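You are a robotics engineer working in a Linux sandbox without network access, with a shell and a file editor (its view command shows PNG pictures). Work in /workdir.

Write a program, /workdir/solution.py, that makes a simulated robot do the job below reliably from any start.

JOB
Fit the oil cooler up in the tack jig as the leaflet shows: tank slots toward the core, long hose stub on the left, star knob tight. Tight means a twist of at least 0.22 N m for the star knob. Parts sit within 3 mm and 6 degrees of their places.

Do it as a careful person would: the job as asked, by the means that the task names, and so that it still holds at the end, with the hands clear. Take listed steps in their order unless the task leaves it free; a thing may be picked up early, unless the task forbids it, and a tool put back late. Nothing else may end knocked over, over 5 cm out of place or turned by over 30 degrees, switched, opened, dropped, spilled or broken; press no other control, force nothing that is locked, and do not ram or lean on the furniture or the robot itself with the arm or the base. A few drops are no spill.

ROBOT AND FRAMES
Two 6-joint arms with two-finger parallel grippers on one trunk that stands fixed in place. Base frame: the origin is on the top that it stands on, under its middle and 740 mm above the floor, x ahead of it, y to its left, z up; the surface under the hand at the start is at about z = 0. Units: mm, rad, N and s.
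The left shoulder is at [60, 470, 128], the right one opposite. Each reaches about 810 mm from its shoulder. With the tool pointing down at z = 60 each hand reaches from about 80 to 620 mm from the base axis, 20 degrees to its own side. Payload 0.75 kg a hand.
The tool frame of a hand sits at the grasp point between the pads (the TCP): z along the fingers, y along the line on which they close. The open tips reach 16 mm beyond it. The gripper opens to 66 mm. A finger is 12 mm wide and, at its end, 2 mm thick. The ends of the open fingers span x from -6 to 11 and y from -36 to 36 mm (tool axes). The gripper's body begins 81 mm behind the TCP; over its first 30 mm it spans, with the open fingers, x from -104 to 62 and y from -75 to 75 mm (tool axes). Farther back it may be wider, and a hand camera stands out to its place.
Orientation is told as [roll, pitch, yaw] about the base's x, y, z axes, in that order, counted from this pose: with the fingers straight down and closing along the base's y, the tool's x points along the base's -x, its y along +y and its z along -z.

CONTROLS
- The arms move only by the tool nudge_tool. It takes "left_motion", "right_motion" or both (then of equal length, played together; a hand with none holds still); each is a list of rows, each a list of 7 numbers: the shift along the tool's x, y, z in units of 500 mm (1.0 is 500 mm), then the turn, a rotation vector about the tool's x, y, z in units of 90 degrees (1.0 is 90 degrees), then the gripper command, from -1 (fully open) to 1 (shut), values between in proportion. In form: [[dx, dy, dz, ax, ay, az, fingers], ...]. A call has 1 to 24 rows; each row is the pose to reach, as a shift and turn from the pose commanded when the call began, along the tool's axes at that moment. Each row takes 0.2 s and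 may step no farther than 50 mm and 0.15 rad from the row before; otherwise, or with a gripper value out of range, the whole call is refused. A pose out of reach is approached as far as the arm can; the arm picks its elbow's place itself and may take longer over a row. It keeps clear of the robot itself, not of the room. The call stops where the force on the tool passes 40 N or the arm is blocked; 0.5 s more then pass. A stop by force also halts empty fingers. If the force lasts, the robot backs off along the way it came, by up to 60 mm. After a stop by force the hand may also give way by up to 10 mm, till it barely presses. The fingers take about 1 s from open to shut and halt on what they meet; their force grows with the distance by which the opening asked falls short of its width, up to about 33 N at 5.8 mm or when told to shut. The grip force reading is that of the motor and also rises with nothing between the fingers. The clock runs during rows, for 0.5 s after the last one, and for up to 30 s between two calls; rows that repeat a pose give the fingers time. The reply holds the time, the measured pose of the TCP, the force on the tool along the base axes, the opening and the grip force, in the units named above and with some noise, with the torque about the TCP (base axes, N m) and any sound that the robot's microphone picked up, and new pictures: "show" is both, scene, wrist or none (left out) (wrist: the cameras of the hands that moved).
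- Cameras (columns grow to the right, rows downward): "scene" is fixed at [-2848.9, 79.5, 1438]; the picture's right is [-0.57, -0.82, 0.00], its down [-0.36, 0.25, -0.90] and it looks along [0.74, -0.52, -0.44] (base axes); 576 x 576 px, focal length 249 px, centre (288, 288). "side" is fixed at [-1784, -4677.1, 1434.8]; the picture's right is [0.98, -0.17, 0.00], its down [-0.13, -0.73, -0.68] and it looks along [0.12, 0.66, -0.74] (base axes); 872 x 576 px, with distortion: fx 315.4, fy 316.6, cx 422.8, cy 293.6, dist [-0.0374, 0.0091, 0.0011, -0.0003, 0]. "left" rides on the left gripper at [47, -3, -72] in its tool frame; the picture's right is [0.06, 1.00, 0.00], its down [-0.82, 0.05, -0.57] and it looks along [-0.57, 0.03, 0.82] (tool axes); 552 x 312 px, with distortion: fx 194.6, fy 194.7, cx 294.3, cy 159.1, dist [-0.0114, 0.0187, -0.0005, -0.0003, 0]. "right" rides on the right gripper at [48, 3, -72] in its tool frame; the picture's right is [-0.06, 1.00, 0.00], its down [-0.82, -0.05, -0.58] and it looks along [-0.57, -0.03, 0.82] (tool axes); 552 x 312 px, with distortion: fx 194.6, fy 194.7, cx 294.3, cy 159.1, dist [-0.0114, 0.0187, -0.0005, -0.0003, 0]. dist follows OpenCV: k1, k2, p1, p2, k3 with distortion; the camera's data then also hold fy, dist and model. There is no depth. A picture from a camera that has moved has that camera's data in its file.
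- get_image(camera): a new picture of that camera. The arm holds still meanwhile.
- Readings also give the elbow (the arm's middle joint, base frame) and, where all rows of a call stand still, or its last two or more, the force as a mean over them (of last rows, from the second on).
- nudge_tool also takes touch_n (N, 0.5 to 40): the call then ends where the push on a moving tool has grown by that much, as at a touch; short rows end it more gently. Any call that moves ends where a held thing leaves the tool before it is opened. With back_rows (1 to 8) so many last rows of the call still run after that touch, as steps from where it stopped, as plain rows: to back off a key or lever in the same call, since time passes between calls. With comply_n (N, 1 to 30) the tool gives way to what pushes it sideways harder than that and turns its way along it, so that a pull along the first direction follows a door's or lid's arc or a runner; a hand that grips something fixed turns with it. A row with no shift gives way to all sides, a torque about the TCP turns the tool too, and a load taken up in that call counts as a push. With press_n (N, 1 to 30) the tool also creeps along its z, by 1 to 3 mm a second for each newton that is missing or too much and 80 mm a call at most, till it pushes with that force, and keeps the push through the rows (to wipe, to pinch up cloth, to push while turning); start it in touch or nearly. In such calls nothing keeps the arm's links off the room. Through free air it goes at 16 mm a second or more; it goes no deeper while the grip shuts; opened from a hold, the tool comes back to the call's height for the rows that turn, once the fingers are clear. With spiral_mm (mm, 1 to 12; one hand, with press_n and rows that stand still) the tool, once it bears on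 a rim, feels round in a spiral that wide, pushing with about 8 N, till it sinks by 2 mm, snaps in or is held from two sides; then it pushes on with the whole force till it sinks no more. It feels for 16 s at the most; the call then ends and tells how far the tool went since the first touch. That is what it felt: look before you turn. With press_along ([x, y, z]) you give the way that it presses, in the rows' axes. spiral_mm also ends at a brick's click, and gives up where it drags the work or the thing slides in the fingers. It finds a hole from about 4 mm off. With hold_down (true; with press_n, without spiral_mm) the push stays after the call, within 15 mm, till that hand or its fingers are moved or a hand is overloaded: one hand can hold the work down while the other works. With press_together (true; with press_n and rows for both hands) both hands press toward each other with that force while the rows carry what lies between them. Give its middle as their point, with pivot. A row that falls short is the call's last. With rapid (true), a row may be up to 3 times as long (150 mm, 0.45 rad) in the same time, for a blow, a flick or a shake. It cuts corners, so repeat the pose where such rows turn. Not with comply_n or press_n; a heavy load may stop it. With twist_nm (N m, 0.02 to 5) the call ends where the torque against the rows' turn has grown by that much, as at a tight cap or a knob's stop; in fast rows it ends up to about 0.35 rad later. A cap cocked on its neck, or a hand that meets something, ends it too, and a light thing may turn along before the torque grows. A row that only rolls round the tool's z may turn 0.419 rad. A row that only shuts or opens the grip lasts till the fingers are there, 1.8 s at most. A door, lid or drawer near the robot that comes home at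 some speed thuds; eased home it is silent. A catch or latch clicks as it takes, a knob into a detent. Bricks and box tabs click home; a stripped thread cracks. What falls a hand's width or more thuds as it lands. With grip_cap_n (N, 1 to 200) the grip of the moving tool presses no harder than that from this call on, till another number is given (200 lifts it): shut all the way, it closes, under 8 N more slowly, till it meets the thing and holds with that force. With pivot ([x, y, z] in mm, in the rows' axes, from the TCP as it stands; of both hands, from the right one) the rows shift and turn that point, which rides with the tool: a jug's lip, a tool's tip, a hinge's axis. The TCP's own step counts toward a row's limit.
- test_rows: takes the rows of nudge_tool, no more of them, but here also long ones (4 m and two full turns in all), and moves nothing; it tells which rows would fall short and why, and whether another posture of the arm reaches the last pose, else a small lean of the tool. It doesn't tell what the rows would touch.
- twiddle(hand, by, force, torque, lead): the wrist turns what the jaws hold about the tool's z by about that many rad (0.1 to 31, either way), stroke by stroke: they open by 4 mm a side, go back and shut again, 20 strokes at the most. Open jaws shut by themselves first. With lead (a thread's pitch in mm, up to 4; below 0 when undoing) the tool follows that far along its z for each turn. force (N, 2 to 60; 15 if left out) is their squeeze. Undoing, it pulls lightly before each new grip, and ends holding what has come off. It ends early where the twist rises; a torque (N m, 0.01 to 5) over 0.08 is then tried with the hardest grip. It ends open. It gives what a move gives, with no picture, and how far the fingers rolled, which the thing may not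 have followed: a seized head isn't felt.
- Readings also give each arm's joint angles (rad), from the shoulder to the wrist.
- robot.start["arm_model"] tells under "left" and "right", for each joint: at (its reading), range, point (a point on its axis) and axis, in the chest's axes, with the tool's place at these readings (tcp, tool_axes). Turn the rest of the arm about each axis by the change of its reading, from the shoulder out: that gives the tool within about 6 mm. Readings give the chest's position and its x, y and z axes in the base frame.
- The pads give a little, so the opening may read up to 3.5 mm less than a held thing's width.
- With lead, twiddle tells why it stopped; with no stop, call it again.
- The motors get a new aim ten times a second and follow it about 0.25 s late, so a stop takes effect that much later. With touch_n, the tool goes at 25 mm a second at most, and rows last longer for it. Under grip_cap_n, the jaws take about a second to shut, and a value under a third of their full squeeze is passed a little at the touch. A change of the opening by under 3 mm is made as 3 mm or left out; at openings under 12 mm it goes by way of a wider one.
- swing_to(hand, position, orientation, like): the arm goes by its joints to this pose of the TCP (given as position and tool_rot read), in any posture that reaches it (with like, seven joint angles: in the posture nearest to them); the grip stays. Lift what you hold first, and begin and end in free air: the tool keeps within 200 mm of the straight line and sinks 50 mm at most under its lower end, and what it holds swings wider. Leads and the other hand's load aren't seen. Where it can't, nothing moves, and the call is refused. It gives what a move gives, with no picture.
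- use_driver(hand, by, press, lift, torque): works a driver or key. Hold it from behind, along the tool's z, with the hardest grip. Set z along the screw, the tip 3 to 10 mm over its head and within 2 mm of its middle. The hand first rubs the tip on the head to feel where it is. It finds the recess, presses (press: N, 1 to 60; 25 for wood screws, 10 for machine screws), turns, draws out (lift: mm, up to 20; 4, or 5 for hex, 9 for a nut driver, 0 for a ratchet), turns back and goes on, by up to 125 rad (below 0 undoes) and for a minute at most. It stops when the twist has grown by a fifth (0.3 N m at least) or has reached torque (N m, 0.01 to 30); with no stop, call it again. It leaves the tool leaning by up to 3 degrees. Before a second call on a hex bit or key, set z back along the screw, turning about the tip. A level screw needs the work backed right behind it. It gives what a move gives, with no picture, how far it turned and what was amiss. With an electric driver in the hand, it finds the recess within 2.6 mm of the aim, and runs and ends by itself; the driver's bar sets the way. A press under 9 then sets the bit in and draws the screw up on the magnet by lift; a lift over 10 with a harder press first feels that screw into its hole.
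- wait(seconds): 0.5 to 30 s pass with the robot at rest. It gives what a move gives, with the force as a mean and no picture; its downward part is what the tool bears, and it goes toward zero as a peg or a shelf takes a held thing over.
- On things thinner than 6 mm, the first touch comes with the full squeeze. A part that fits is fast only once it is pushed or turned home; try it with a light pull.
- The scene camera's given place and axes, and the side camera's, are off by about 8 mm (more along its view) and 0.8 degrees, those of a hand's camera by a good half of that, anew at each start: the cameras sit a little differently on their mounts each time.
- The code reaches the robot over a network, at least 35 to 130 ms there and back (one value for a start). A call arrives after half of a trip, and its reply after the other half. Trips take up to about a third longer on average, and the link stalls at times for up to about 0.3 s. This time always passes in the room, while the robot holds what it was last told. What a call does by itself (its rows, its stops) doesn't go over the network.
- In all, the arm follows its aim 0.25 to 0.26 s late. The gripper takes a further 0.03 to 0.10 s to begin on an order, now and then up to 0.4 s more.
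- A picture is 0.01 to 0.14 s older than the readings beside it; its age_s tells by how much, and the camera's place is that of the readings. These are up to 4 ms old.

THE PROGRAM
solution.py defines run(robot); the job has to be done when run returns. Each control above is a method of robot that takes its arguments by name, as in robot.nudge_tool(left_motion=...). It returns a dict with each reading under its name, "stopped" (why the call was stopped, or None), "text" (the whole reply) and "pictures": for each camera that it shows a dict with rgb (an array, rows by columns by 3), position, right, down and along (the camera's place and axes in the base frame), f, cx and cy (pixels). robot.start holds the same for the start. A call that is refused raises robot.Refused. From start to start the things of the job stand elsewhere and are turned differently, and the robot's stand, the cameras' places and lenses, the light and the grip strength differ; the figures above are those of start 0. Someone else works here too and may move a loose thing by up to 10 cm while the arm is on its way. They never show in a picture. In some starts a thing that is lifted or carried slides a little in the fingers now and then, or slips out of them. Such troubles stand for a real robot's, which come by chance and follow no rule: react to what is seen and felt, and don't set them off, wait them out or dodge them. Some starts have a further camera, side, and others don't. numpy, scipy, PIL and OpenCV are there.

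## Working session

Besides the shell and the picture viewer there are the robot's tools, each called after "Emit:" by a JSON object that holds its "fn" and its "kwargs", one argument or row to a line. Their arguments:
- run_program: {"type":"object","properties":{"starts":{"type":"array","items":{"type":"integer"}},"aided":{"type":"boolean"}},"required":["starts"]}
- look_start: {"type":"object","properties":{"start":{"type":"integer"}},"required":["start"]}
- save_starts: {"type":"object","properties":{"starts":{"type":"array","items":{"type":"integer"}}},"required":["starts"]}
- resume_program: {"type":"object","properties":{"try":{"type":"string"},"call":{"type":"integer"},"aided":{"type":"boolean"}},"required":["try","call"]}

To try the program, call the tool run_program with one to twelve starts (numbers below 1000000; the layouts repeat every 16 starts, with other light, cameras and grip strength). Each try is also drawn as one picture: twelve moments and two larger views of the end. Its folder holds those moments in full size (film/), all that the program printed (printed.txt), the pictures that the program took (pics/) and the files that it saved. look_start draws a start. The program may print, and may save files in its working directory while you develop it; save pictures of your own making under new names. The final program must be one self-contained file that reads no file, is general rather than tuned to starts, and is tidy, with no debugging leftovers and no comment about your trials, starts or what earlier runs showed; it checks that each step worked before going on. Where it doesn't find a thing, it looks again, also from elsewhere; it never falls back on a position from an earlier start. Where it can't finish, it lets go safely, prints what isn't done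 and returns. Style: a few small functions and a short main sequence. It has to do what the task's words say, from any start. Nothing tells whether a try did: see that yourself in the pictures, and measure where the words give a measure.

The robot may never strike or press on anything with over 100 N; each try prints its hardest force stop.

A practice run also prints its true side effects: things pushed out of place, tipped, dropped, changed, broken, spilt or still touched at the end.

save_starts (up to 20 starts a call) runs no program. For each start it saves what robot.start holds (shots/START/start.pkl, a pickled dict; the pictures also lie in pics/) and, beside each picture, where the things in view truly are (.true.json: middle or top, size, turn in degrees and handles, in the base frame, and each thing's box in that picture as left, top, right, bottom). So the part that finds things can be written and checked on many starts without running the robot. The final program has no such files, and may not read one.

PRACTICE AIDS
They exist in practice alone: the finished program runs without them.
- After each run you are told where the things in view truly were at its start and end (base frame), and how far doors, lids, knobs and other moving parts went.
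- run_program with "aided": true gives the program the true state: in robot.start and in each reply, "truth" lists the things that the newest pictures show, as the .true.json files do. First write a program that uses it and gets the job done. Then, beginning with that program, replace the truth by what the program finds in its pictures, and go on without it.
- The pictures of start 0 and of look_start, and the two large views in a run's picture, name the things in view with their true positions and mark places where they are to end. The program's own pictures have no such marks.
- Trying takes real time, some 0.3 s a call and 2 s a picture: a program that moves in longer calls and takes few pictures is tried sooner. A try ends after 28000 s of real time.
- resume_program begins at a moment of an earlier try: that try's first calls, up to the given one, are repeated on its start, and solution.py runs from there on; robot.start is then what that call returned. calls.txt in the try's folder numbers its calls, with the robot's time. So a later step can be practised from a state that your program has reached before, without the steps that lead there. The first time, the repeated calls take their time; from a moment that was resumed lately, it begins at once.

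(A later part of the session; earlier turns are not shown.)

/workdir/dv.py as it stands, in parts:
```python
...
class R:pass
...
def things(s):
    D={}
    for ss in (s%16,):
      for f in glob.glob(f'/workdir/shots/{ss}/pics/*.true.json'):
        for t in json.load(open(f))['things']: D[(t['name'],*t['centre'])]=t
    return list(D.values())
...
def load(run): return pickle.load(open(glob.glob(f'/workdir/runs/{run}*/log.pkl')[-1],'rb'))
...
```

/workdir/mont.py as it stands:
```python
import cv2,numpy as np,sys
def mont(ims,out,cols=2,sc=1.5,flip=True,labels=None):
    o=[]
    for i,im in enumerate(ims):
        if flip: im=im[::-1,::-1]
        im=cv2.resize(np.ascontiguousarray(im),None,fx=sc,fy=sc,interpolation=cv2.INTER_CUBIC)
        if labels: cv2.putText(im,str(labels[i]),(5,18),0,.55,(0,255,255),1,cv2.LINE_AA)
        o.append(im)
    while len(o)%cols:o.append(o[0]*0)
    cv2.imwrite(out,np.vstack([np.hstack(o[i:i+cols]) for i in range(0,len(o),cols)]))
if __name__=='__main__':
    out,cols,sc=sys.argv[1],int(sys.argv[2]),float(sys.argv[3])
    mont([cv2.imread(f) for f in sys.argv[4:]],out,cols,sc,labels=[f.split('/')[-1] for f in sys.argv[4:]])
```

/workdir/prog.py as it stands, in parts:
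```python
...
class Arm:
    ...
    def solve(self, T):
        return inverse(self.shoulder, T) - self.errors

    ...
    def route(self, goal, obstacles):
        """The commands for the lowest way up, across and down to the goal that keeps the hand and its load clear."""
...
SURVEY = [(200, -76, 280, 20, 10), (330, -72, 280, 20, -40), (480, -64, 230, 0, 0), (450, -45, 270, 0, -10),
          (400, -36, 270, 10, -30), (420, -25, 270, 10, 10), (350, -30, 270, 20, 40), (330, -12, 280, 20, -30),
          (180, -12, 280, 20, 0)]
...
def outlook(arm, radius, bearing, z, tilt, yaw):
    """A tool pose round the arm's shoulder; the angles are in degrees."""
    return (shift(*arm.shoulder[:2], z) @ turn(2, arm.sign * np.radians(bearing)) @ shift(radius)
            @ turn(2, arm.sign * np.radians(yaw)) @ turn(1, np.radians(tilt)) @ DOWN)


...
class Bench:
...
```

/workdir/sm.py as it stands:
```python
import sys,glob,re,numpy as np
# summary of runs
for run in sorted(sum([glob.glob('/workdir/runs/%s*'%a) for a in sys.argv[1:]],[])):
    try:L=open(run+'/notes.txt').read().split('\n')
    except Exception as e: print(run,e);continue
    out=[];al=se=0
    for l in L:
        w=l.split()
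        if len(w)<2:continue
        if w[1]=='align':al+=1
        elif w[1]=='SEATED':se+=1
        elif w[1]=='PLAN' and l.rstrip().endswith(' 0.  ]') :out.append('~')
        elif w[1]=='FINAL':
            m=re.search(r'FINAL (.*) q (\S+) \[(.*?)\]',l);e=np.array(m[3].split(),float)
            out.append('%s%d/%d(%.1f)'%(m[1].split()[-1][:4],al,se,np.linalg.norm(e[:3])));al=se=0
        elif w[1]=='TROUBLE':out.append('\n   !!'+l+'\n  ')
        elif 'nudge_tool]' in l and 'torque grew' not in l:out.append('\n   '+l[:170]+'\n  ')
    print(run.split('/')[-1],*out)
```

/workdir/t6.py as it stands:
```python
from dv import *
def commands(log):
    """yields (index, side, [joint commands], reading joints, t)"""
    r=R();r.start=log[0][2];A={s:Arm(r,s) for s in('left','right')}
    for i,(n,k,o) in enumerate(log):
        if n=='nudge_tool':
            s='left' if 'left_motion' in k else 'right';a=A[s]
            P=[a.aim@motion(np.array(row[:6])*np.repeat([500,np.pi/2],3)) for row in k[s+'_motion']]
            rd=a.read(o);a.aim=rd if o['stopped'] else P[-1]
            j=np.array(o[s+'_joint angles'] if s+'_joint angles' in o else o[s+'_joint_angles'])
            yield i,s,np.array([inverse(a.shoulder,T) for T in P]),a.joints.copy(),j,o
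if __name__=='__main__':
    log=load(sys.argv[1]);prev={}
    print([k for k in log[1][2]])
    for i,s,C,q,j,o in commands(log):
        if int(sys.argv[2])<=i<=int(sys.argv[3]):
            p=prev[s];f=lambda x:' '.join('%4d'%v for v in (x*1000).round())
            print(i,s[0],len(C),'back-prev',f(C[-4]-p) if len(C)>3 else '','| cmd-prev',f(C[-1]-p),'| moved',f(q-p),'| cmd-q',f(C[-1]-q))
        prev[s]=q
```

```bash
cd /workdir; cat runs/019_start11/notes.txt | cut -c1-330; python3 sm.py 019_start13
```

```text
#2    [2 nudge_tool] stopped in row 17 (right hand): the arm was blocked; the commanded pose is now the measured one ['stops so far: 1', 'stopped in row 17 (right hand): the arm was blocked; the commanded pose is now the measured one']
#2 TROUBLE the right arm met something on its way
#3    [3 nudge_tool] None ['right hand out of reach, approached as far as the arm can: row 1 (row 1: joint 3, 5 at its end (1 is at the shoulder); short by 17.0 mm and 0.017 rad)', 'stops so far: 1']
#3 TROUBLE the right arm does not reach far enough
#4    [4 nudge_tool] None ['right hand out of reach, approached as far as the arm can: row 1 (row 1: joint 3, 5 at its end (1 is at the shoulder); short by 11.0 mm and 0.0 rad)', 'stops so far: 1']
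#4 TROUBLE the right arm does not reach far enough
#5    [5 nudge_tool] None ['right hand out of reach, approached as far as the arm can: row 1 (row 1: joint 3, 5 at its end (1 is at the shoulder); short by 12.0 mm and 0.0 rad)', 'stops so far: 1']
#5 TROUBLE the right arm does not reach far enough
#6    [6 nudge_tool] None ['right hand out of reach, approached as far as the arm can: row 1 (row 1: joint 3, 5 at its end (1 is at the shoulder); short by 11.0 mm and 0.0 rad)', 'stops so far: 1']
#6 TROUBLE the right arm does not reach far enough
#7    [7 nudge_tool] None ['right hand out of reach, approached as far as the arm can: row 1 (row 1: joint 3, 5 at its end (1 is at the shoulder); short by 11.0 mm and 0.0 rad)', 'stops so far: 1']
#7 TROUBLE the right arm does not reach far enough
#8    [8 nudge_tool] None ['right hand out of reach, approached as far as the arm can: row 1 (row 1: joint 3, 5 at its end (1 is at the shoulder); short by 11.0 mm and 0.0 rad)', 'stops so far: 1']
#8 TROUBLE the right arm does not reach far enough
#9    [9 nudge_tool] None ['right hand out of reach, approached as far as the arm can: row 1 (row 1: joint 3, 5 at its end (1 is at the shoulder); short by 11.0 mm and 0.0 rad)', 'stops so far: 1']
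#9 TROUBLE the right arm does not reach far enough
#10    [10 nudge_tool] None ['right hand out of reach, approached as far as the arm can: row 1 (row 1: joint 3, 5 at its end (1 is at the shoulder); short by 11.0 mm and 0.0 rad)', 'stops so far: 1']
#10 TROUBLE the right arm does not reach far enough
#11    [11 nudge_tool] None ['right hand out of reach, approached as far as the arm can: row 1 (row 1: joint 3, 5 at its end (1 is at the shoulder); short by 11.0 mm and 0.0 rad)', 'stops so far: 1']
#11 TROUBLE the right arm does not reach far enough
#12    [12 nudge_tool] None ['right hand out of reach, approached as far as the arm can: row 1 (row 1: joint 3, 5 at its end (1 is at the shoulder); short by 11.0 mm and 0.0 rad)', 'stops so far: 1']
#12 TROUBLE the right arm does not reach far enough
019_start13 plat2/1(0.7) plat2/1(0.9) 
   #103    [103 nudge_tool] stopped in row 2 (left hand): it sank and bears again, or is held from two sides; the commanded pose is now the measured one ['the left tool went
   core2/1(2.1) tank2/1(0.5) tank1/1(0.7) 
   !!#156 TROUBLE the lid is not where it was seen
   
   #211    [211 nudge_tool] None ['the left tool went since the first touch: [3.3, 1.5, -0.5]']
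   
   #227    [227 nudge_tool] None ['the left tool went since the first touch: [2.8, 1.1, 0.4]']
   
   #243    [243 nudge_tool] None ['the left tool went since the first touch: [-2.7, 1.6, -0.2]']
   
   !!#245 TROUBLE the lid does not go into its seat
   lid11/4(1.2) 
   #340    [340 nudge_tool] None ['the right tool went since the first touch: [-2.6, -4.9, -1.1]']
   
   #354    [354 nudge_tool] None ['the right tool went since the first touch: [-3.4, -7.8, 1.3]']
   lid8/3(0.3) stub1/1(1.3) boss1/1(1.2) stra5/1(0.9) knob2/1(0.8) tigh0/0(1.1)
```

```bash
cd /workdir && python3 - <<'E'
from dv import *
for s in range(16):
    st=pickle.load(open(f'shots/{s}/start.pkl','rb'))
    print(s,st['left_position'],st['left_tool_rot'],st['right_position'],st['right_tool_rot'],np.array(st['right_joint angles']))
L=load('019_start11')
for n,k,o in L[:4]:
    print(n,{a:np.array(b).shape for a,b in k.items()});print(o['text'][:900] if 'text' in o else '')
r=R();r.start=L[0][2];b=Bench(r);a=b.arms[1]
home=outlook(a,*SURVEY[-1]);print(a.route(home,b.things()),a.last_route,a.solve(home))
E
```

```text
0 [294.7, 296.9, 305.0] [0.008, 0.01, -0.002] [288.1, -20.5, 214.2] [-0.016, 0.009, 0.003] [1.1  0.58 0.   0.75 0.   1.82 1.1 ]
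1 [306.7, 284.5, 304.8] [0.009, 0.01, -0.002] [347.3, -61.2, 214.4] [-0.014, 0.01, 0.003] [0.96 0.56 0.   0.8  0.   1.8  0.95]
2 [392.4, 264.5, 215.8] [0.011, 0.012, -0.003] [288.9, -10.1, 214.0] [-0.016, 0.009, 0.003] [1.11 0.65 0.   0.64 0.   1.87 1.1 ]
3 [295.9, 367.5, 259.1] [0.005, 0.012, -0.002] [289.2, 4.5, 213.8] [-0.014, 0.009, 0.003] [1.12 0.77 0.   0.41 0.   1.97 1.11]
4 [314.0, 276.3, 305.9] [0.007, 0.01, -0.002] [286.9, -34.7, 234.7] [-0.016, 0.009, 0.004] [1.09 0.54 0.   0.76 0.   1.86 1.09]
5 [316.3, 274.0, 319.6] [0.008, 0.01, -0.002] [348.1, -57.0, 214.3] [-0.014, 0.009, 0.004] [0.96 0.58 0.   0.76 0.   1.82 0.96]
6 [406.7, 333.0, 257.1] [0.003, 0.014, -0.002] [286.9, -32.8, 237.7] [-0.016, 0.009, 0.004] [1.09 0.56 0.   0.73 0.   1.88 1.09]
7 [334.3, 295.8, 264.6] [0.004, 0.011, -0.002] [284.5, -48.2, 252.5] [-0.014, 0.008, 0.005] [1.08 0.49 0.   0.78 0.   1.88 1.07]
8 [331.8, 254.0, 279.4] [0.009, 0.011, -0.002] [288.7, -4.9, 214.0] [-0.016, 0.009, 0.003] [1.11 0.69 0.   0.57 0.   1.9  1.11]
9 [278.1, 218.9, 307.5] [0.01, 0.009, -0.003] [288.1, -23.1, 235.4] [-0.014, 0.009, 0.002] [1.1  0.61 0.   0.64 0.   1.91 1.1 ]
10 [290.9, 301.6, 339.6] [0.009, 0.009, 0.0] [288.5, -5.4, 214.2] [-0.016, 0.007, 0.003] [1.11 0.68 0.   0.58 0.   1.89 1.11]
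11 [288.8, 303.0, 316.4] [0.007, 0.007, -0.002] [289.5, 11.6, 200.9] [-0.033, 0.018, 0.003] [1.13 0.93 0.   0.15 0.   2.1  1.12]
12 [295.8, 194.7, 299.3] [0.012, 0.009, -0.002] [288.4, -23.2, 258.0] [-0.011, 0.005, 0.002] [1.1  0.69 0.   0.41 0.   2.06 1.09]
13 [399.3, 335.0, 241.4] [0.007, 0.014, -0.002] [348.0, -61.3, 213.7] [-0.014, 0.01, 0.004] [0.96 0.56 0.   0.8  0.   1.8  0.95]
14 [281.2, 215.3, 299.0] [0.011, 0.009, -0.002] [340.0, -91.4, 215.1] [-0.009, 0.009, 0.005] [0.93 0.41 0.   1.03 0.   1.71 0.93]
15 [361.8, 207.6, 215.4] [0.011, 0.011, -0.003] [346.6, -63.7, 213.7] [-0.016, 0.012, 0.003] [0.96 0.55 0.   0.82 0.   1.79 0.95]
start {}
t: 0.0
left_position: [288.8, 303.0, 316.4]
left_tool_rot: [0.007, 0.007, -0.002]
left_ft_force: [-0.4, 0.3, -0.7]
left_wrist_torque: [0.01, 0.03, -0.01]
left_grip_width: 66.0
left_finger_force: 0.1
left_joint angles: [0.632, -0.206, 0.0, 1.499, -0.002, 1.861, 0.628]
left_elbow: [57.9, 471.8, 434.2]
right_position: [289.5, 11.6, 200.9]
right_tool_rot: [-0.033, 0.018, 0.003]
right_ft_force: [-1.2, -1.9, -0.9]
right_wrist_torque: [-0.11, 0.03, -0.01]
right_grip_width: 66.0
right_finger_force: 0.0
right_joint angles: [1.126, 0.932, 0.0, 0.148, 0.002, 2.1, 1.122]
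right_elbow: [179.0, -221.0, 258.9]
chest position: [0.0, 0.0, 128.1]
chest axes: [[1.0, 0.0, 0.0], [0.0, 1.0, 0.0], [0.0, 0.0, 1.0]]
head pan, tilt: [0.178, 1.012]
nudge_tool {'left_motion': (8, 7)}
t: 2.3
left_position: [237.0, 431.8, 284.7]
left_tool_rot: [-0.004, 0.319, -0.209]
left_ft_force: [3.9, 0.0, 2.5]
left_mean force: [3.97, -0.95, 2.37]
left_wrist_torque: [-0.04, -0.16, -0.01]
left_grip_width: 66.0
left_finger_force: 0.1
left_joint angles: [0.209, -0.37, 0.0, 1.789, 0.003, 2.042, 0.0]
left_elbow: [8.1, 481.1, 429.1]
right_position: [289.8, 11.4, 200.8]
right_tool_rot: [-0.035, 0.014, 0.002]
right_ft_force: [0.0, -1.1, -0.5]
right_mean force: [-0.21, -0.73, -0.39]
right_wrist_torque: [-0.05, 0.06, 0.02]
right_grip_width: 66.0
right_finger_force: 0.1
right_joint angles: [1.126, 0.939, 0.0, 0.136, -0.002, 2.105, 1.122]
right_elbow: [178.9, -220.0, 256.9]
left joints allow a turn about the tool's z of: [2.967, -2.967]
chest position: [0.0, 0.0, 128.1]
chest axes: [[1.0, 0.0, 0.0], [0.0, 1.0, 0.0], [0.0, 0.0, 1.0]]
head pan, tilt: [0.178, 1.012]
nudge_tool {'right_motion': (17, 7)}
t: 7.0
left_position: [236.4, 432.0, 284.7]
left_tool_rot: [-0.004, 0.321, -0.209]
left_ft_force: [0.4, 0.6, 0.7]
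left_mean force: [3.22, -0.83, 1.6]
left_wrist_torque: [0.02, 0.04, -0.01]
left_grip_width: 66.0
left_finger_force: 0.1
left_joint angles: [0.209, -0.37, 0.0, 1.791, 0.003, 2.044, 0.0]
left_elbow: [8.1, 481.1, 429.1]
right_position: [365.9, -62.7, 258.5]
right_tool_rot: [0.052, 0.03, 0.056]
right_ft_force: [-2.4, -3.9, -3.3]
right_mean force: [-4.54, -6.39, -8.66]
right_wrist_torque: [-0.14, 0.07, 0.0]
right_grip_width: 66.0
right_finger_force: 0.2
right_joint angles: [0.904, 0.883, 0.0, 0.021, 0.072, 2.217, 0.892]
right_elbow: [226.9, -257.9, 272.1]
right joints allow a turn about the tool's z of: [0.0, 0.0]
chest position: [0.0, 0.0, 128.1]
chest axes: [[1.0, 0.0, 0.0], [0.0, 1.0, 0.0], [0.0, 0.0, 1.0]]
head pan, tilt: [0.178, 1.012]
stops so far: 1
stopped in row 17 (right
nudge_tool {'right_motion': (14, 7)}
t: 7.8
left_position: [236.4, 432.0, 284.6]
left_tool_rot: [-0.004, 0.321, -0.209]
left_ft_force: [-0.2, 0.4, 0.0]
left_wrist_torque: [-0.02, 0.03, -0.02]
left_grip_width: 66.0
left_finger_force: 0.0
left_joint angles: [0.209, -0.37, 0.0, 1.791, 0.003, 2.044, 0.0]
left_elbow: [8.1, 481.1, 429.1]
right_position: [365.9, -62.7, 258.4]
right_tool_rot: [0.052, 0.03, 0.056]
right_ft_force: [-2.7, -3.7, -3.2]
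right_wrist_torque: [-0.11, 0.05, 0.01]
right_grip_width: 66.0
right_finger_force: 0.0
right_joint angles: [0.904, 0.883, 0.0, 0.021, 0.072, 2.217, 0.892]
right_elbow: [226.9, -257.9, 272.1]
right hand out of reach, approached as far as the arm can: row 1 (row 1: joint 3, 5 at its end (1 is at the shoulder); short by 17.0 mm and 0.017 rad)
right joints allow a turn about the tool's z of: [0.0, 0.0]
chest position: [0.0, 0.0, 128.1]
chest axes: [[1.0, 0.0, 0.0], [0.0, 1.0, 0.0], [0.0, 0.0,
[[ 1.13  0.68  0.59  0.    1.88  1.12]
 [ 1.13  0.68  0.59  0.    1.88  1.12]
 [ 0.21 -0.38  1.8   0.    2.05  0.  ]
 [ 0.21 -0.38  1.8   0.    2.05  0.  ]] (12, np.int64(95), False) [ 0.21 -0.36  1.8   0.    2.05  0.  ]
```

```bash
cd /workdir && sed -n '/#14[0-9]/,/#36[0-9]/p' runs/019_start13/notes.txt | grep -v 'route\|found\|jig?' | cut -c1-250 | head -120
```

```text
#141   down err [-1.   1.9 -1.5  0.1 -0.1  0.3]
#142   width 39.10 40
#144   held q 0.62 0.62 163 [ 0.8 -0.  -1.   0.  -0.1 -0. ] w 39.10 scene q 0.54 572 [-0.  -0.5 -0.6 -0.1  0.2  0.2] EST tank [-0.1  1.2  1. ]
#146   held q 0.59 0.59 163 [-0.1 -0.   0.1 -0.   0.1 -0. ] w 39.10 scene q 0.59 494 [ 0.1 -0.5 -0.1  0.   0.1  0.2] EST tank [-0.8  0.9  0.6]
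#146 align tank [ 0.3  0.5 -0.4  0.3 -0.2 -0.1] trim [ 3. -6.  7.  4. -2. -1.]
#149   held q 0.54 0.54 163 [-0.1 -0.  -0.  -0.   0.7 -0. ] w 39.10 scene q 0.61 379 [ 0.6 -0.6  1.3  0.4 -0.   0.2] EST tank [-0.1  0.8 -0.8]
#149 SEATED tank [-0.  -0.4 -0.8  0.3 -0.1 -0.2] 0.44 ('slotted tank', [247.0, -49.0, 54.0], -90.0)
#153 FINAL tank q 0.64 [ 0.4 -0.4 -0.4  0.  -0.5 -0. ] 0.59 ('slotted tank', [247.0, -49.0, 54.0], -90.0)
#153 PLAN lid left 30.07 tilt 0 [246.73 147.37  86.  ]
#156 spot lid left q 0.13 111 moved [-12.3  -6.3   3.2   0.    0.   -7.4] at [496.77 180.19   3.2 ] ('tank lid', [524.0, 150.0, 6.0], 127.0)
#156 TROUBLE the lid is not where it was seen
#193 follow [np.float64(0.4569133261793683), np.float64(0.45698310048832563)] [ 0.1  0.5 -0.  -0.   0.  -0.1]
#193 PLAN lid left 41.59 tilt 0 [247.01 147.85  86.  ]
#196 spot lid left q 0.67 111 moved [ 0.8 -0.4 -2.  -0.  -0.1 -0.4] at [521.62 145.88  -2.01] ('tank lid', [524.0, 150.0, 6.0], 127.0)
#196   err [-0.3  0.6 -0.7 -0.  -0.2 -0.6] trim [-0. -4. -2. 12.  4. -1.]
#198   down err [ 0.4 -0.1  0.6  0.   0.2 -0. ]
#199   width 39.10 40
#202   held q 0.61 0.61 111 [-0.3  0.1 -0.3 -0.   0.  -0. ] w 39.10 scene q 0.68 578 [-0.8  0.3 -0.1 -0.3  0.2  0.1] EST lid [-0.4 -0.8 -0.8]
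#204   held q 0.57 0.58 111 [-0.2  0.   0.1 -0.   1.   0. ] w 39.10 scene q 0.67 568 [-0.7  0.3 -0.1 -0.3  0.1  0. ] EST lid [-0.8 -0.5 -0.1]
#204 align lid [-1.  -2.   0.9 -0.3 -0.8 -0.1] trim [-2.  3. -6.  2. 11. -5.]
#206   held q 0.57 0.57 111 [-0.   0.   0.1 -0.   0.   0. ] w 39.10 scene q 0.66 563 [-0.8  0.4  0.  -0.3  0.2  0.1] EST lid [-0.4 -0.4 -0.5]
#206 align lid [-0.7  0.2 -0.5  0.2 -0.1 -0.1] trim [-1.  1. -4.  3.  9. -5.]
#209   held q 0.53 0.54 111 [ 0.   0.   0.1 -0.  -0.   0. ] w 39.10 scene q 0.63 531 [-0.5  0.4 -0.3 -0.3  0.2 -0. ] EST lid [-0.6 -0.1 -0.4]
#209 SEATED lid [-1.  -3.6  3.6 -0.5  0.6  0.1] 3.96 ('slotted tank', [250.0, 148.0, 55.0], 90.0)
#211    [211 nudge_tool] None ['the left tool went since the first touch: [3.3, 1.5, -0.5]']
#212   held q 0.55 0.55 111 [-0.3  0.  -0.2 -0.   1.4 -0. ] w 39.10 scene q 0.57 544 [-0.2  0.3 -0.2 -0.4  0.1 -0. ] EST lid [-0.5 -0.2 -0.5]
#212 FELT lid [ 0.2 -7.8  3.5 -1.  -0.2  1.6] 7.78 ('tank lid', [256.0, 149.0, 96.0], -88.0)
#214   held q 0.56 0.56 111 [-0.   0.1 -0.1  0.   0.1 -0. ] w 39.10 scene q 0.59 598 [-0.7  0.2 -0.2 -0.4  0.2 -0. ] EST lid [-0.8 -0.   0.1]
#216   held q 0.62 0.62 111 [ 0.  -0.  -0.  -0.  -0.  -0.1] w 39.10 scene q 0.62 565 [-0.8  0.1 -0.1 -0.4  0.2  0. ] EST lid [-0.4 -0.6  0.1]
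#216 align lid [ 4.3  4.1 -4.9  0.6 -1.  -0.1] trim [  0.  -0. -18.   3.   8.  -5.]
#218   held q 0.54 0.54 111 [ 0.   0.  -0.  -0.  -0.3 -0. ] w 39.10 scene q 0.61 530 [-0.5  0.2 -0.1 -0.3  0.2  0. ] EST lid [ 0.1 -0.3  0.1]
#218 align lid [ 0.7  1.3 -2.9  0.2  0.1 -0.2] trim [  2.  -2. -23.   3.  11.  -6.]
#220   held q 0.58 0.58 111 [-0.1  0.   0.1 -0.  -0.2 -0. ] w 39.10 scene q 0.61 554 [-0.5  0.2 -0.  -0.3  0.2  0. ] EST lid [-0.4 -0.7 -0.1]
#220 align lid [-0.7  0.9  0.9 -0.   0.1  0.1] trim [  4.  -2. -22.   3.   8.  -2.]
#222   held q 0.56 0.56 111 [ 0.   0.  -0.  -0.   0.4 -0. ] w 39.10 scene q 0.61 551 [-0.5  0.2 -0.1 -0.3  0.2  0.1] EST lid [-0.1 -0.3 -0.3]
#222 align lid [-0.4  0.2  0.7 -0.  -0.4  0.1] trim [  5.  -2. -19.   2.   6.   3.]
#225   held q 0.57 0.57 111 [-0.  -0.   0.  -0.   0.3 -0. ] w 39.10 scene q 0.60 521 [ 0.1  0.4 -0.  -0.4  0.1  0.1] EST lid [ 0.9 -0.6 -0.9]
#225 SEATED lid [-0.5 -1.1  4.1 -0.4  0.4 -0.5] 4.41 ('slotted tank', [248.0, 148.0, 54.0], 90.0)
#227    [227 nudge_tool] None ['the left tool went since the first touch: [2.8, 1.1, 0.4]']
#228   held q 0.56 0.56 111 [-0.  0.  0. -0.  0. -0.] w 39.10 scene q 0.60 514 [-0.3  0.2 -0.2 -0.3  0.2  0.1] EST lid [-0.3 -0.7 -0.9]
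#228 FELT lid [-0.8 -4.1  5.1 -0.2  1.2 -0.5] 5.53 ('slotted tank', [251.0, 148.0, 54.0], 92.0)
#230   held q 0.59 0.59 111 [ 0.1  0.  -0.2  0.  -0.8 -0.1] w 39.10 scene q 0.61 605 [-0.5  0.1 -0.4 -0.4  0.2  0. ] EST lid [-0.5 -0.  -0.8]
#232   held q 0.51 0.51 111 [-0.   0.   0.1 -0.   0.3 -0. ] w 39.10 scene q 0.55 577 [-0.1  0.2 -0.2 -0.3  0.2 -0. ] EST lid [ 0.1  0.2 -0.6]
#232 align lid [ 1.8 -8.2  0.4 -0.5 -0.6  0.4] trim [ -8. -10.  -7.  -8.   3.  -1.]
#234   held q 0.54 0.54 111 [-0.   0.   0.  -0.   0.4 -0. ] w 39.10 scene q 0.62 537 [-0.3  0.1 -0.2 -0.4  0.2  0. ] EST lid [ 0.2 -0.2 -0. ]
#234 align lid [ 1.9 -1.7 -1.  -0.2 -0.5 -0.2] trim [-13.  -9. -11.  -9.   5.  -7.]
#236   held q 0.55 0.55 111 [ 0.   0.  -0.1 -0.   0.1 -0. ] w 39.10 scene q 0.62 546 [-0.3  0.  -0.1 -0.4  0.2  0. ] EST lid [ 0.3 -0.6 -0.7]
#236 align lid [ 1.  -1.   0.3 -0.4 -0.1 -0.1] trim [-13.  -7. -13. -15.   7.  -7.]
#238   held q 0.57 0.57 111 [ 0.   0.   0.1 -0.  -0.2 -0. ] w 39.10 scene q 0.65 545 [-0.5  0.1 -0.1 -0.4  0.2  0. ] EST lid [-0.4 -0.5 -0.3]
#238 align lid [-0.8  0.1 -0.3  0.1  0.2  0.1] trim [-13.  -8. -12. -14.   7.  -5.]
#241   held q 0.56 0.56 111 [-0.   0.   0.  -0.   0.4 -0. ] w 39.10 scene q 0.60 544 [-0.1  0.3 -0.  -0.4  0.1  0. ] EST lid [ 0.1 -0.4 -0.9]
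#241 SEATED lid [-1.2 -1.9  4.1 -0.5  0.3  0.2] 4.38 ('tank lid', [250.0, 147.0, 97.0], -90.0)
#243    [243 nudge_tool] None ['the left tool went since the first touch: [-2.7, 1.6, -0.2]']
#244   held q 0.55 0.55 111 [-0.   0.  -0.  -0.   0.2 -0. ] w 39.10 scene q 0.54 514 [-0.6  1.3 -0.6  0.1  0.3  0.2] EST lid [ 0.4 -0.9 -0.5]
#244 FELT lid [-0.  -0.4  4.5 -0.5  1.  -0.6] 5.01 ('slotted tank', [248.0, 148.0, 54.0], 90.0)
#245 TROUBLE the lid does not go into its seat
#248   held q 0.51 0.51 111 [-0.  -0.  -0.3  0.   0.2 -0.1] w 39.10
#290 follow [np.float64(0.4011482895673654), np.float64(0.4008569722143621)] [-0.1 -0.5  0.  -0.   0.   0.4]
#290 PLAN lid left 27.12 tilt 0 [246.32 147.36  86.  ]
#292 spot lid left q 0.58 111 moved [ 0.7 -1.4  0.1 -0.  -0.2  0.5] at [153.03 211.69   0.07] ('tank lid', [154.0, 211.0, 6.0], 0.0)
#292   err [-1.4 -1.2  0.8 -0.  -0.2  0.8] trim [ -9. -10.  -9.  -3.   5.  -1.]
#294   down err [-0.5  0.7 -1.1 -0.2 -0.1  0.4]
#295   width 39.10 40
#298   held q 0.62 0.62 111 [ 0.1  0.   0.1 -0.   0.6  0. ] w 39.10 scene q 0.58 603 [-1.1  0.6  0.4  0.   0.1 -0. ] EST lid [-0.5 -1.2 -1.1]
#300   held q 0.55 0.55 111 [ 0.   0.1  0.1 -0.   0.4  0. ] w 39.10 scene q 0.59 585 [-1.   0.8  0.4  0.   0.  -0. ] EST lid [-0.3 -1.5 -1.3]
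#300 align lid [ 0.4  0.1 -0.3  0.  -0.1  0.4] trim [-11. -12.  -9.  -2.   1.  -2.]
#303   held q 0.65 0.65 111 [-0.2  0.1 -0.1 -0.   0.7 -0. ] w 39.10 scene q 0.56 577 [-0.8  0.9  0.2  0.   0.1 -0. ] EST lid [-0.2 -1.3 -0.8]
#303 SEATED lid [-0.5 -0.8 -0.8 -0.2 -0.6 -0. ] 0.92 ('slotted tank', [248.0, 148.0, 54.0], 90.0)
#307 FINAL lid q 0.69 [-0.6 -0.9 -0.5 -0.3 -1.2  0.1] 1.07 ('slotted tank', [248.0, 148.0, 54.0], 90.0)
#307 PLAN lid left 77.97 tilt 15 [ 115.01 -110.36    0.01]
#310 spot lid left q 0.63 111 moved [-0.4  0.6 -1.7  0.3 -0.   0.4] at [386.78  48.91  -1.72] ('tank lid', [390.0, 52.0, 6.0], -84.0)
#310   err [-0.5 -1.3  0.9  0.3  0.3  0.2] trim [-11. -10. -22.  -3.   8.  -1.]
#312   down err [ 1.4  0.9 -1.   0.1  0.3  0.3]
#313   width 35.10 40
#316   held q 0.73 0.74 111 [-0.8  0.1  0.7 -0.  -1.4 -0. ] w 35.10
#321 PLAN lid right 28.10 tilt 0 [244.82 -49.73  86.01]
#325 spot lid right q 0.68 111 moved [ 0.  -1.  -0.5 -0.  -0.2  0.4] at [ 115.16 -110.48   -0.47] ('tank lid', [120.0, -110.0, 6.0], -45.0)
#325   err [-0.4 -1.6  0.   0.1 -0.3  0.5] trim [ 3. -6.  5.  5. -2. -3.]
#327   down err [-0.2 -0.6 -0.3 -0.1 -0.1  0.2]
#328   width 39.10 40
#331   held q 0.61 0.61 111 [ 0.  -0.  -0.9  0.   0.4 -0. ] w 39.10 scene q 0.54 597 [-0.1 -0.8  0.8  0.1  0.2  0.1] EST lid [-0.4  0.8 -0.7]
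#333   held q 0.56 0.56 111 [-0.  -0.   0.1  0.   0.1 -0. ] w 39.10 scene q 0.50 610 [-0.2 -0.9  0.5  0.1  0.2  0.1] EST lid [-1.1  0.6  0. ]
#333 align lid [ 1.2  0.6 -0.  -0.1 -0.3  0.1] trim [ 3. -6.  3. -0. -0.  3.]
#335   held q 0.59 0.59 111 [ 0.  -0.   0.   0.  -0.2 -0. ] w 39.10 scene q 0.51 607 [-0.2 -0.8  0.7  0.1  0.3  0.2] EST lid [-0.7  0.4 -0.4]
#335 align lid [-0.5  0.4 -0.4 -0.1  0.1 -0. ] trim [ 4. -9.  7. -1. -2.  4.]
#338   held q 0.60 0.63 111 [ 1.5  0.  -0.6  0.  -5.4 -0. ] w 39.10 scene q 0.53 565 [ 0.2 -0.6  1.1  0.4  0.1  0.2] EST lid [-0.2 -0.2 -0.9]
#338 SEATED lid [-1.7 -0.2  2.1  0.6  6.2 -0.2] 4.33 ('tank lid', [248.0, -48.0, 95.0], 90.0)
#340    [340 nudge_tool] None ['the right tool went since the first touch: [-2.6, -4.9, -1.1]']
#341   held q 0.63 0.63 111 [-0.6 -0.1 -0.2  0.   2.1  0. ] w 39.10 scene q 0.48 526 [ 0.2 -0.8  0.4  0.3  0.3 -0. ] EST lid [-0.9  0.1 -0.3]
#341 FELT lid [ 2.8 -1.8  1.8  1.5  4.9  1.7] 3.90 ('tank lid', [246.0, -53.0, 94.0], 92.0)
#343   held q 0.59 0.60 111 [-0.  -0.  -0.2  0.   0.7  0. ] w 39.10 scene q 0.49 609 [-0.3 -0.7  1.   0.3  0.3 -0.1] EST lid [-0.4  0.4 -0.8]
#345   held q 0.62 0.62 111 [-0. -0.  0. -0. -0.  0.] w 39.10 scene q 0.49 588 [-0.4 -0.7  0.5  0.2  0.6 -0.1] EST lid [-0.8  0.5 -0.5]
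#345 align lid [ 5.6 -3.6 -4.6 -0.8 -1.1 -0.3] trim [  4.  -5. -18.  -6.  -1.   1.]
#347   held q 0.58 0.58 111 [ 0.1 -0.  -0.1 -0.   0.2  0.1] w 39.10 scene q 0.46 650 [ 0.4 -0.5  1.2  0.3  0.2 -0.1] EST lid [-0.9 -0.1 -1. ]
#347 align lid [ 1.4 -0.1 -1.   0.4  0.1  0.3] trim [  3.  -3. -22.  -1.   3.   3.]
#349   held q 0.58 0.58 111 [-0.  -0.   0.1 -0.   0.3  0. ] w 39.10 scene q 0.46 639 [ 0.3 -0.6  1.3  0.4  0.2 -0.1] EST lid [-0.6  0.7 -0.9]
#349 align lid [-0.3 -0.4  0.1 -0.2 -0.2 -0.1] trim [  4.  -3. -22.  -6.   2.   4.]
#352   held q 0.52 0.52 111 [-0.1 -0.   0.1 -0.   0.1 -0. ] w 39.10 scene q 0.47 571 [ 0.7 -1.1  0.2 -0.   0.2 -0.2] EST lid [-0.1  0.4  0.1]
#352 SEATED lid [-1.9  0.3  2.1 -0.3  0.3  0. ] 2.29 ('slotted tank', [247.0, -48.0, 54.0], -89.0)
#354    [354 nudge_tool] None ['the right tool went since the first touch: [-3.4, -7.8, 1.3]']
#355   held q 0.63 0.63 111 [ 0.1 -0.  -0.2 -0.  -0.6  0. ] w 39.10 scene q 0.50 600 [ 0.1 -0.7  1.   0.4  0.2 -0.1] EST lid [-0.2 -0.  -0.6]
#355 FELT lid [ 4.8 -3.   2.5  0.4  2.2  0.3] 5.64 ('tank lid', [245.0, -54.0, 95.0], 91.0)
#357   held q 0.61 0.61 111 [-0.1 -0.   0.1 -0.   0.8  0. ] w 39.10 scene q 0.50 593 [-0.2 -0.4  0.8  0.2  0.3 -0. ] EST lid [-0.8 -0.  -0.5]
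#359   held q 0.59 0.58 111 [ 0.  -0.  -0.  -0.  -0.2  0. ] w 39.10 scene q 0.51 634 [ 0.4 -0.6  1.5 -0.1  0.1 -0.1] EST lid [-0.7 -0.1 -1.4]
#359 align lid [ 0.5  0.9 -0.4  0.4  0.2  0.1] trim [  1.  -3. -22.   4.   3.   1.]
#361   held q 0.55 0.55 111 [-0. -0. -0. -0.  0.  0.] w 39.10 scene q 0.50 652 [ 0.3 -0.7  1.3 -0.   0.2 -0.1] EST lid [-0.9  0.3 -0.9]
```

```bash
cd /workdir && cat crop.py t9.py; python3 crop.py 019_start13 170 420 60 260 1.5 v206 v209 v222 v225 v238 v241 v300 v303 && python3 t9.py 019_start13 203 212 'tank lid' | cut -c1-250
```

```text
import sys,cv2,glob,numpy as np,pickle
# crop.py run x0 x1 y0 y1 scale n... raw crops with gamma
run=glob.glob('/workdir/runs/%s*'%sys.argv[1])[0];x0,x1,y0,y1,sc=map(int,sys.argv[2:7]);log=pickle.load(open(run+'/log.pkl','rb'));ims=[]
for n in sys.argv[7:]:
    if n[0]=='v': im=cv2.resize(cv2.imread('%s/v%03d.jpg'%(run,int(n[1:])))[2*y0:2*y1,2*x0:2*x1],None,fx=sc/2,fy=sc/2,interpolation=cv2.INTER_CUBIC)
    else:
        im=list(log[int(n)][2]['pictures'].values())[0]['rgb'][y0:y1,x0:x1,::-1]
        im=cv2.resize((255*(im/max(np.percentile(im,99),1)).clip(0,1)**.6).astype(np.uint8),None,fx=sc,fy=sc,interpolation=cv2.INTER_CUBIC)
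    cv2.putText(im,n,(5,20),0,0.7,(0,255,255),2);ims.append(im)
c=max(1,1500//ims[0].shape[1]);c=min(c,len(ims))
while len(ims)%c:ims.append(ims[0]*0)
cv2.imwrite('/workdir/tmp/m.png',np.vstack([np.hstack(ims[i:i+c]) for i in range(0,len(ims),c)]))
from dv import *
from t6 import commands
log=load(sys.argv[1])
for i,s,C,q,j,o in commands(log):
    if int(sys.argv[2])<=i<=int(sys.argv[3]):
        sh=np.array([60,470*(1 if s=='left' else -1),128.])
        T=forward(sh,C[-1]);f=lambda x:' '.join('%4d'%v for v in (x*1000).round())
        kn=[(t['name'][-5:],t['centre'],t['yaw']) for t in (o.get('truth') or []) if t['name'] in sys.argv[4:]]
        print(i,s[0],len(C),'cmd',T[:3,3].round(1),'pos',o[s+'_position'],'cmd-q',f(C[-1]-q),'q6 %.2f'%q[5],'F',o[s+'_ft_force'],'M',o[s+'_wrist_torque'],'w',o[s+'_grip_width'],'S' if o['stopped'] else '',*kn)Traceback (most recent call last):
  File "/workdir/crop.py", line 3, in <module>
    run=glob.glob('/workdir/runs/%s*'%sys.argv[1])[0];x0,x1,y0,y1,sc=map(int,sys.argv[2:7]);log=pickle.load(open(run+'/log.pkl','rb'));ims=[]
                                                      ^^^^^^^^^^^^^^
ValueError: invalid literal for int() with base 10: '1.5'
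```

View /workdir/tmp/m.png

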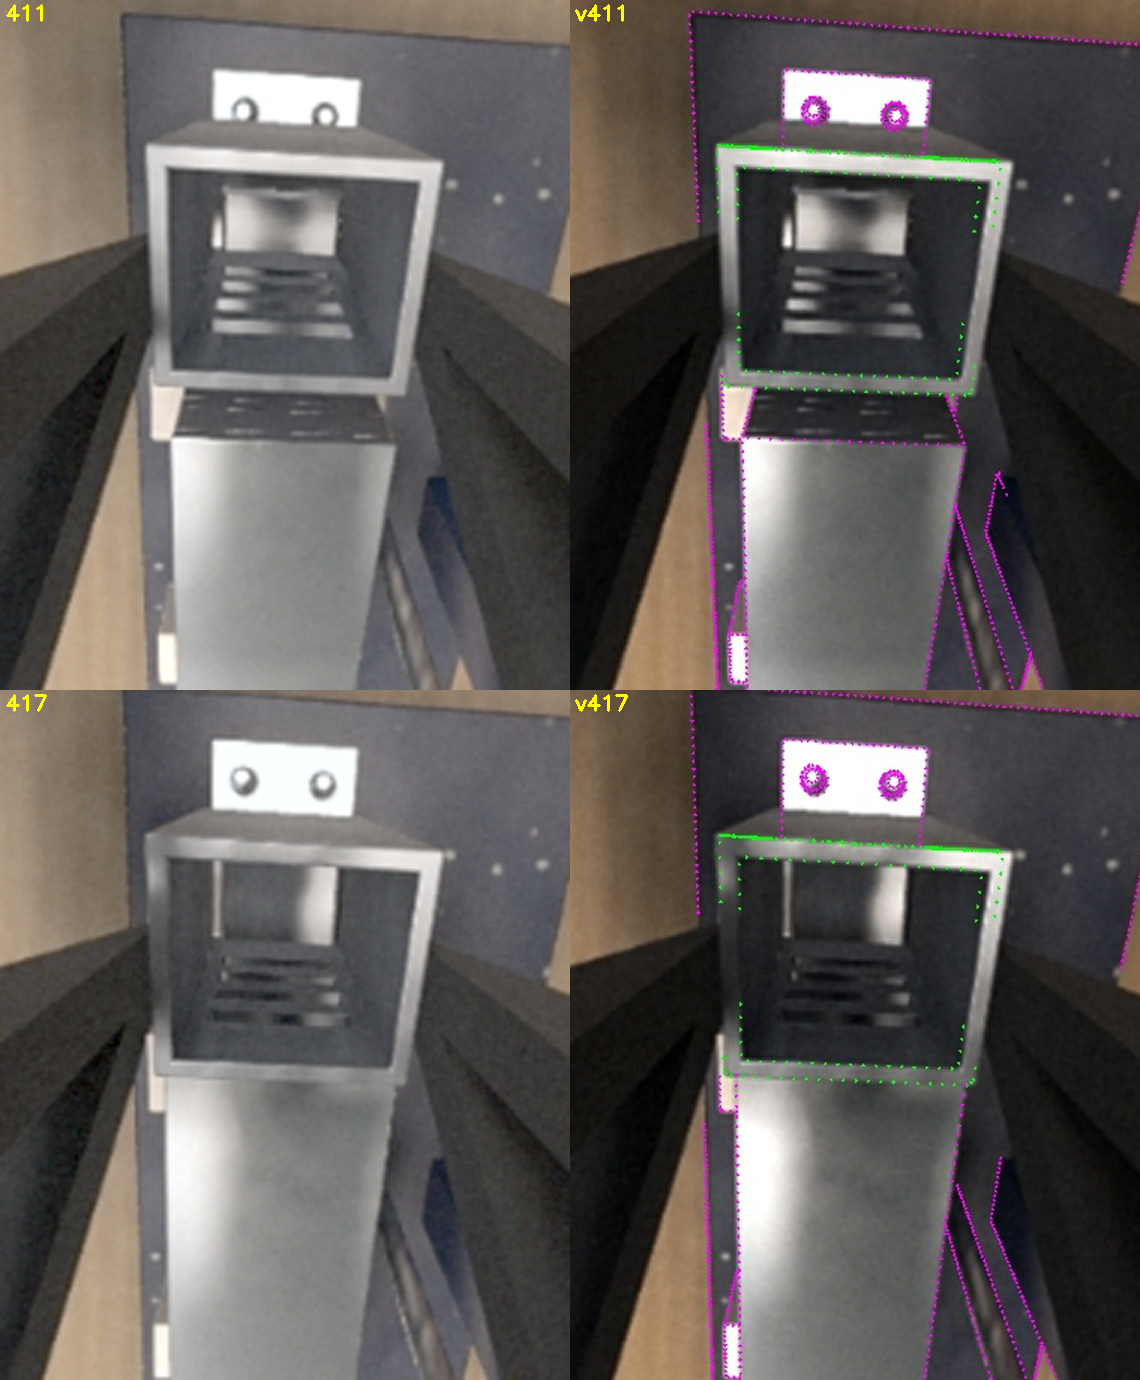

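```bash
cd /workdir && python3 crop.py 019_start13 200 380 70 240 2 v206 v209 v222 v225 v238 v241 v300 v303 && python3 t9.py 019_start13 203 226 'tank lid' 'slotted tank' | sed "s/M \[[^]]*\]//; s/('k lid', \[39[^)]*)//; s/(' tank', \[24[0-9].0, -[^)]*)//" | cut -c1-290
```

```text
203 l 8 cmd [251.1 147.  111.9] pos [251.3, 144.8, 117.2] cmd-q    0   12    2    4    6   -2 q6 0.59 F [0.8, -0.9, 2.2]  w 39.1  (' tank', [248.0, 149.0, 54.0], 90.0) ('k lid', [250.0, 148.0, 104.0], -90.0)  
205 l 8 cmd [249.7 148.3 111. ] pos [249.1, 145.5, 116.0] cmd-q    1   11    4    8    4   -2 q6 0.60 F [0.9, -1.0, 2.7]  w 39.1  (' tank', [248.0, 149.0, 54.0], 90.0) ('k lid', [248.0, 148.0, 103.0], -90.0)  
207 l 6 cmd [249.7 148.8 104.1] pos [249.3, 146.0, 109.5] cmd-q    0    9    7    9   -1   -5 q6 0.60 F [-0.6, -1.3, 4.2]  w 39.1  (' tank', [248.0, 149.0, 54.0], 90.0) ('k lid', [248.0, 149.0, 97.0], -90.0)  
208 l 6 cmd [249.7 148.9  96.8] pos [252.7, 144.9, 108.9] cmd-q   -4   20   17    6   -4   -7 q6 0.60 F [0.8, -0.1, 14.9]  w 39.1  (' tank', [250.0, 148.0, 55.0], 90.0) ('k lid', [252.0, 148.0, 96.0], -90.0)  
210 l 2 cmd [252.5 145.8 108.8] pos [253.5, 145.3, 109.3] cmd-q   -2    2   -1    1    7   -6 q6 0.60 F [-1.4, 2.5, 1.1]  w 39.1  (' tank', [251.0, 148.0, 55.0], 90.0) ('k lid', [252.0, 148.0, 96.0], -90.0)  
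211 l 2 cmd [252.5 145.8 108.8] pos [256.9, 145.8, 108.6] cmd-q  -10    5   -8    1   23   12 q6 0.58 F [2.7, -5.5, 8.7]  w 39.1  (' tank', [253.0, 149.0, 56.0], 92.0) ('k lid', [256.0, 149.0, 96.0], -88.0)  
213 l 6 cmd [252.5 146.7 130.8] pos [253.0, 151.8, 115.0] cmd-q   -9  -12  -40    1   39    9 q6 0.58 F [1.6, -1.0, -4.7]  w 39.1  (' tank', [250.0, 152.0, 60.0], 92.0) ('k lid', [252.0, 155.0, 102.0], -88.0)  
215 l 8 cmd [245.6 149.1 111.3] pos [245.8, 150.4, 111.2] cmd-q   -6   15  -20    7   25   11 q6 0.61 F [0.1, -1.0, 2.1]  w 39.1  (' tank', [247.0, 149.0, 54.0], 89.0) ('k lid', [244.0, 153.0, 98.0], -90.0)  
217 l 8 cmd [248.8 145.2 115.6] pos [248.2, 146.9, 113.3] cmd-q   -5   13  -26    8   31    8 q6 0.61 F [-0.9, -0.2, 1.0]  w 39.1  (' tank', [247.0, 149.0, 54.0], 89.0) ('k lid', [247.0, 149.0, 101.0], -90.0)  
219 l 8 cmd [249.6 144.4 117.8] pos [248.6, 145.5, 117.3] cmd-q   -2   15  -23    7   26   14 q6 0.60 F [0.0, -1.6, 2.1]  w 39.1  (' tank', [247.0, 149.0, 54.0], 89.0) ('k lid', [247.0, 148.0, 104.0], -90.0)  
221 l 8 cmd [250.2 144.8 117.3] pos [249.0, 145.5, 116.9] cmd-q   -1   14  -20    5   24   20 q6 0.60 F [0.0, -1.7, 2.5]  w 39.1  (' tank', [247.0, 149.0, 54.0], 89.0) ('k lid', [248.0, 148.0, 104.0], -90.0)  
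223 l 6 cmd [250.3 145.1 109.5] pos [250.3, 145.5, 109.5] cmd-q   -3   10  -14    5   19    7 q6 0.62 F [0.6, -1.1, 7.4]  w 39.1  (' tank', [248.0, 148.0, 54.0], 89.0) ('k lid', [249.0, 148.0, 97.0], -90.0)  
224 l 6 cmd [250.3 145.2 102.2] pos [250.4, 145.0, 109.5] cmd-q   -3   26   -9    6   13    9 q6 0.62 F [-0.9, 3.1, 20.8]  w 39.1  (' tank', [248.0, 148.0, 54.0], 90.0) ('k lid', [249.0, 147.0, 97.0], -90.0)  
226 l 2 cmd [250.4 142.3 115.2] pos [250.5, 144.8, 109.7] cmd-q   -5    5  -27    3   30   16 q6 0.62 F [0.3, -0.8, 4.2]  w 39.1  (' tank', [248.0, 148.0, 54.0], 90.0) ('k lid', [249.0, 147.0, 97.0], -90.0)  
```

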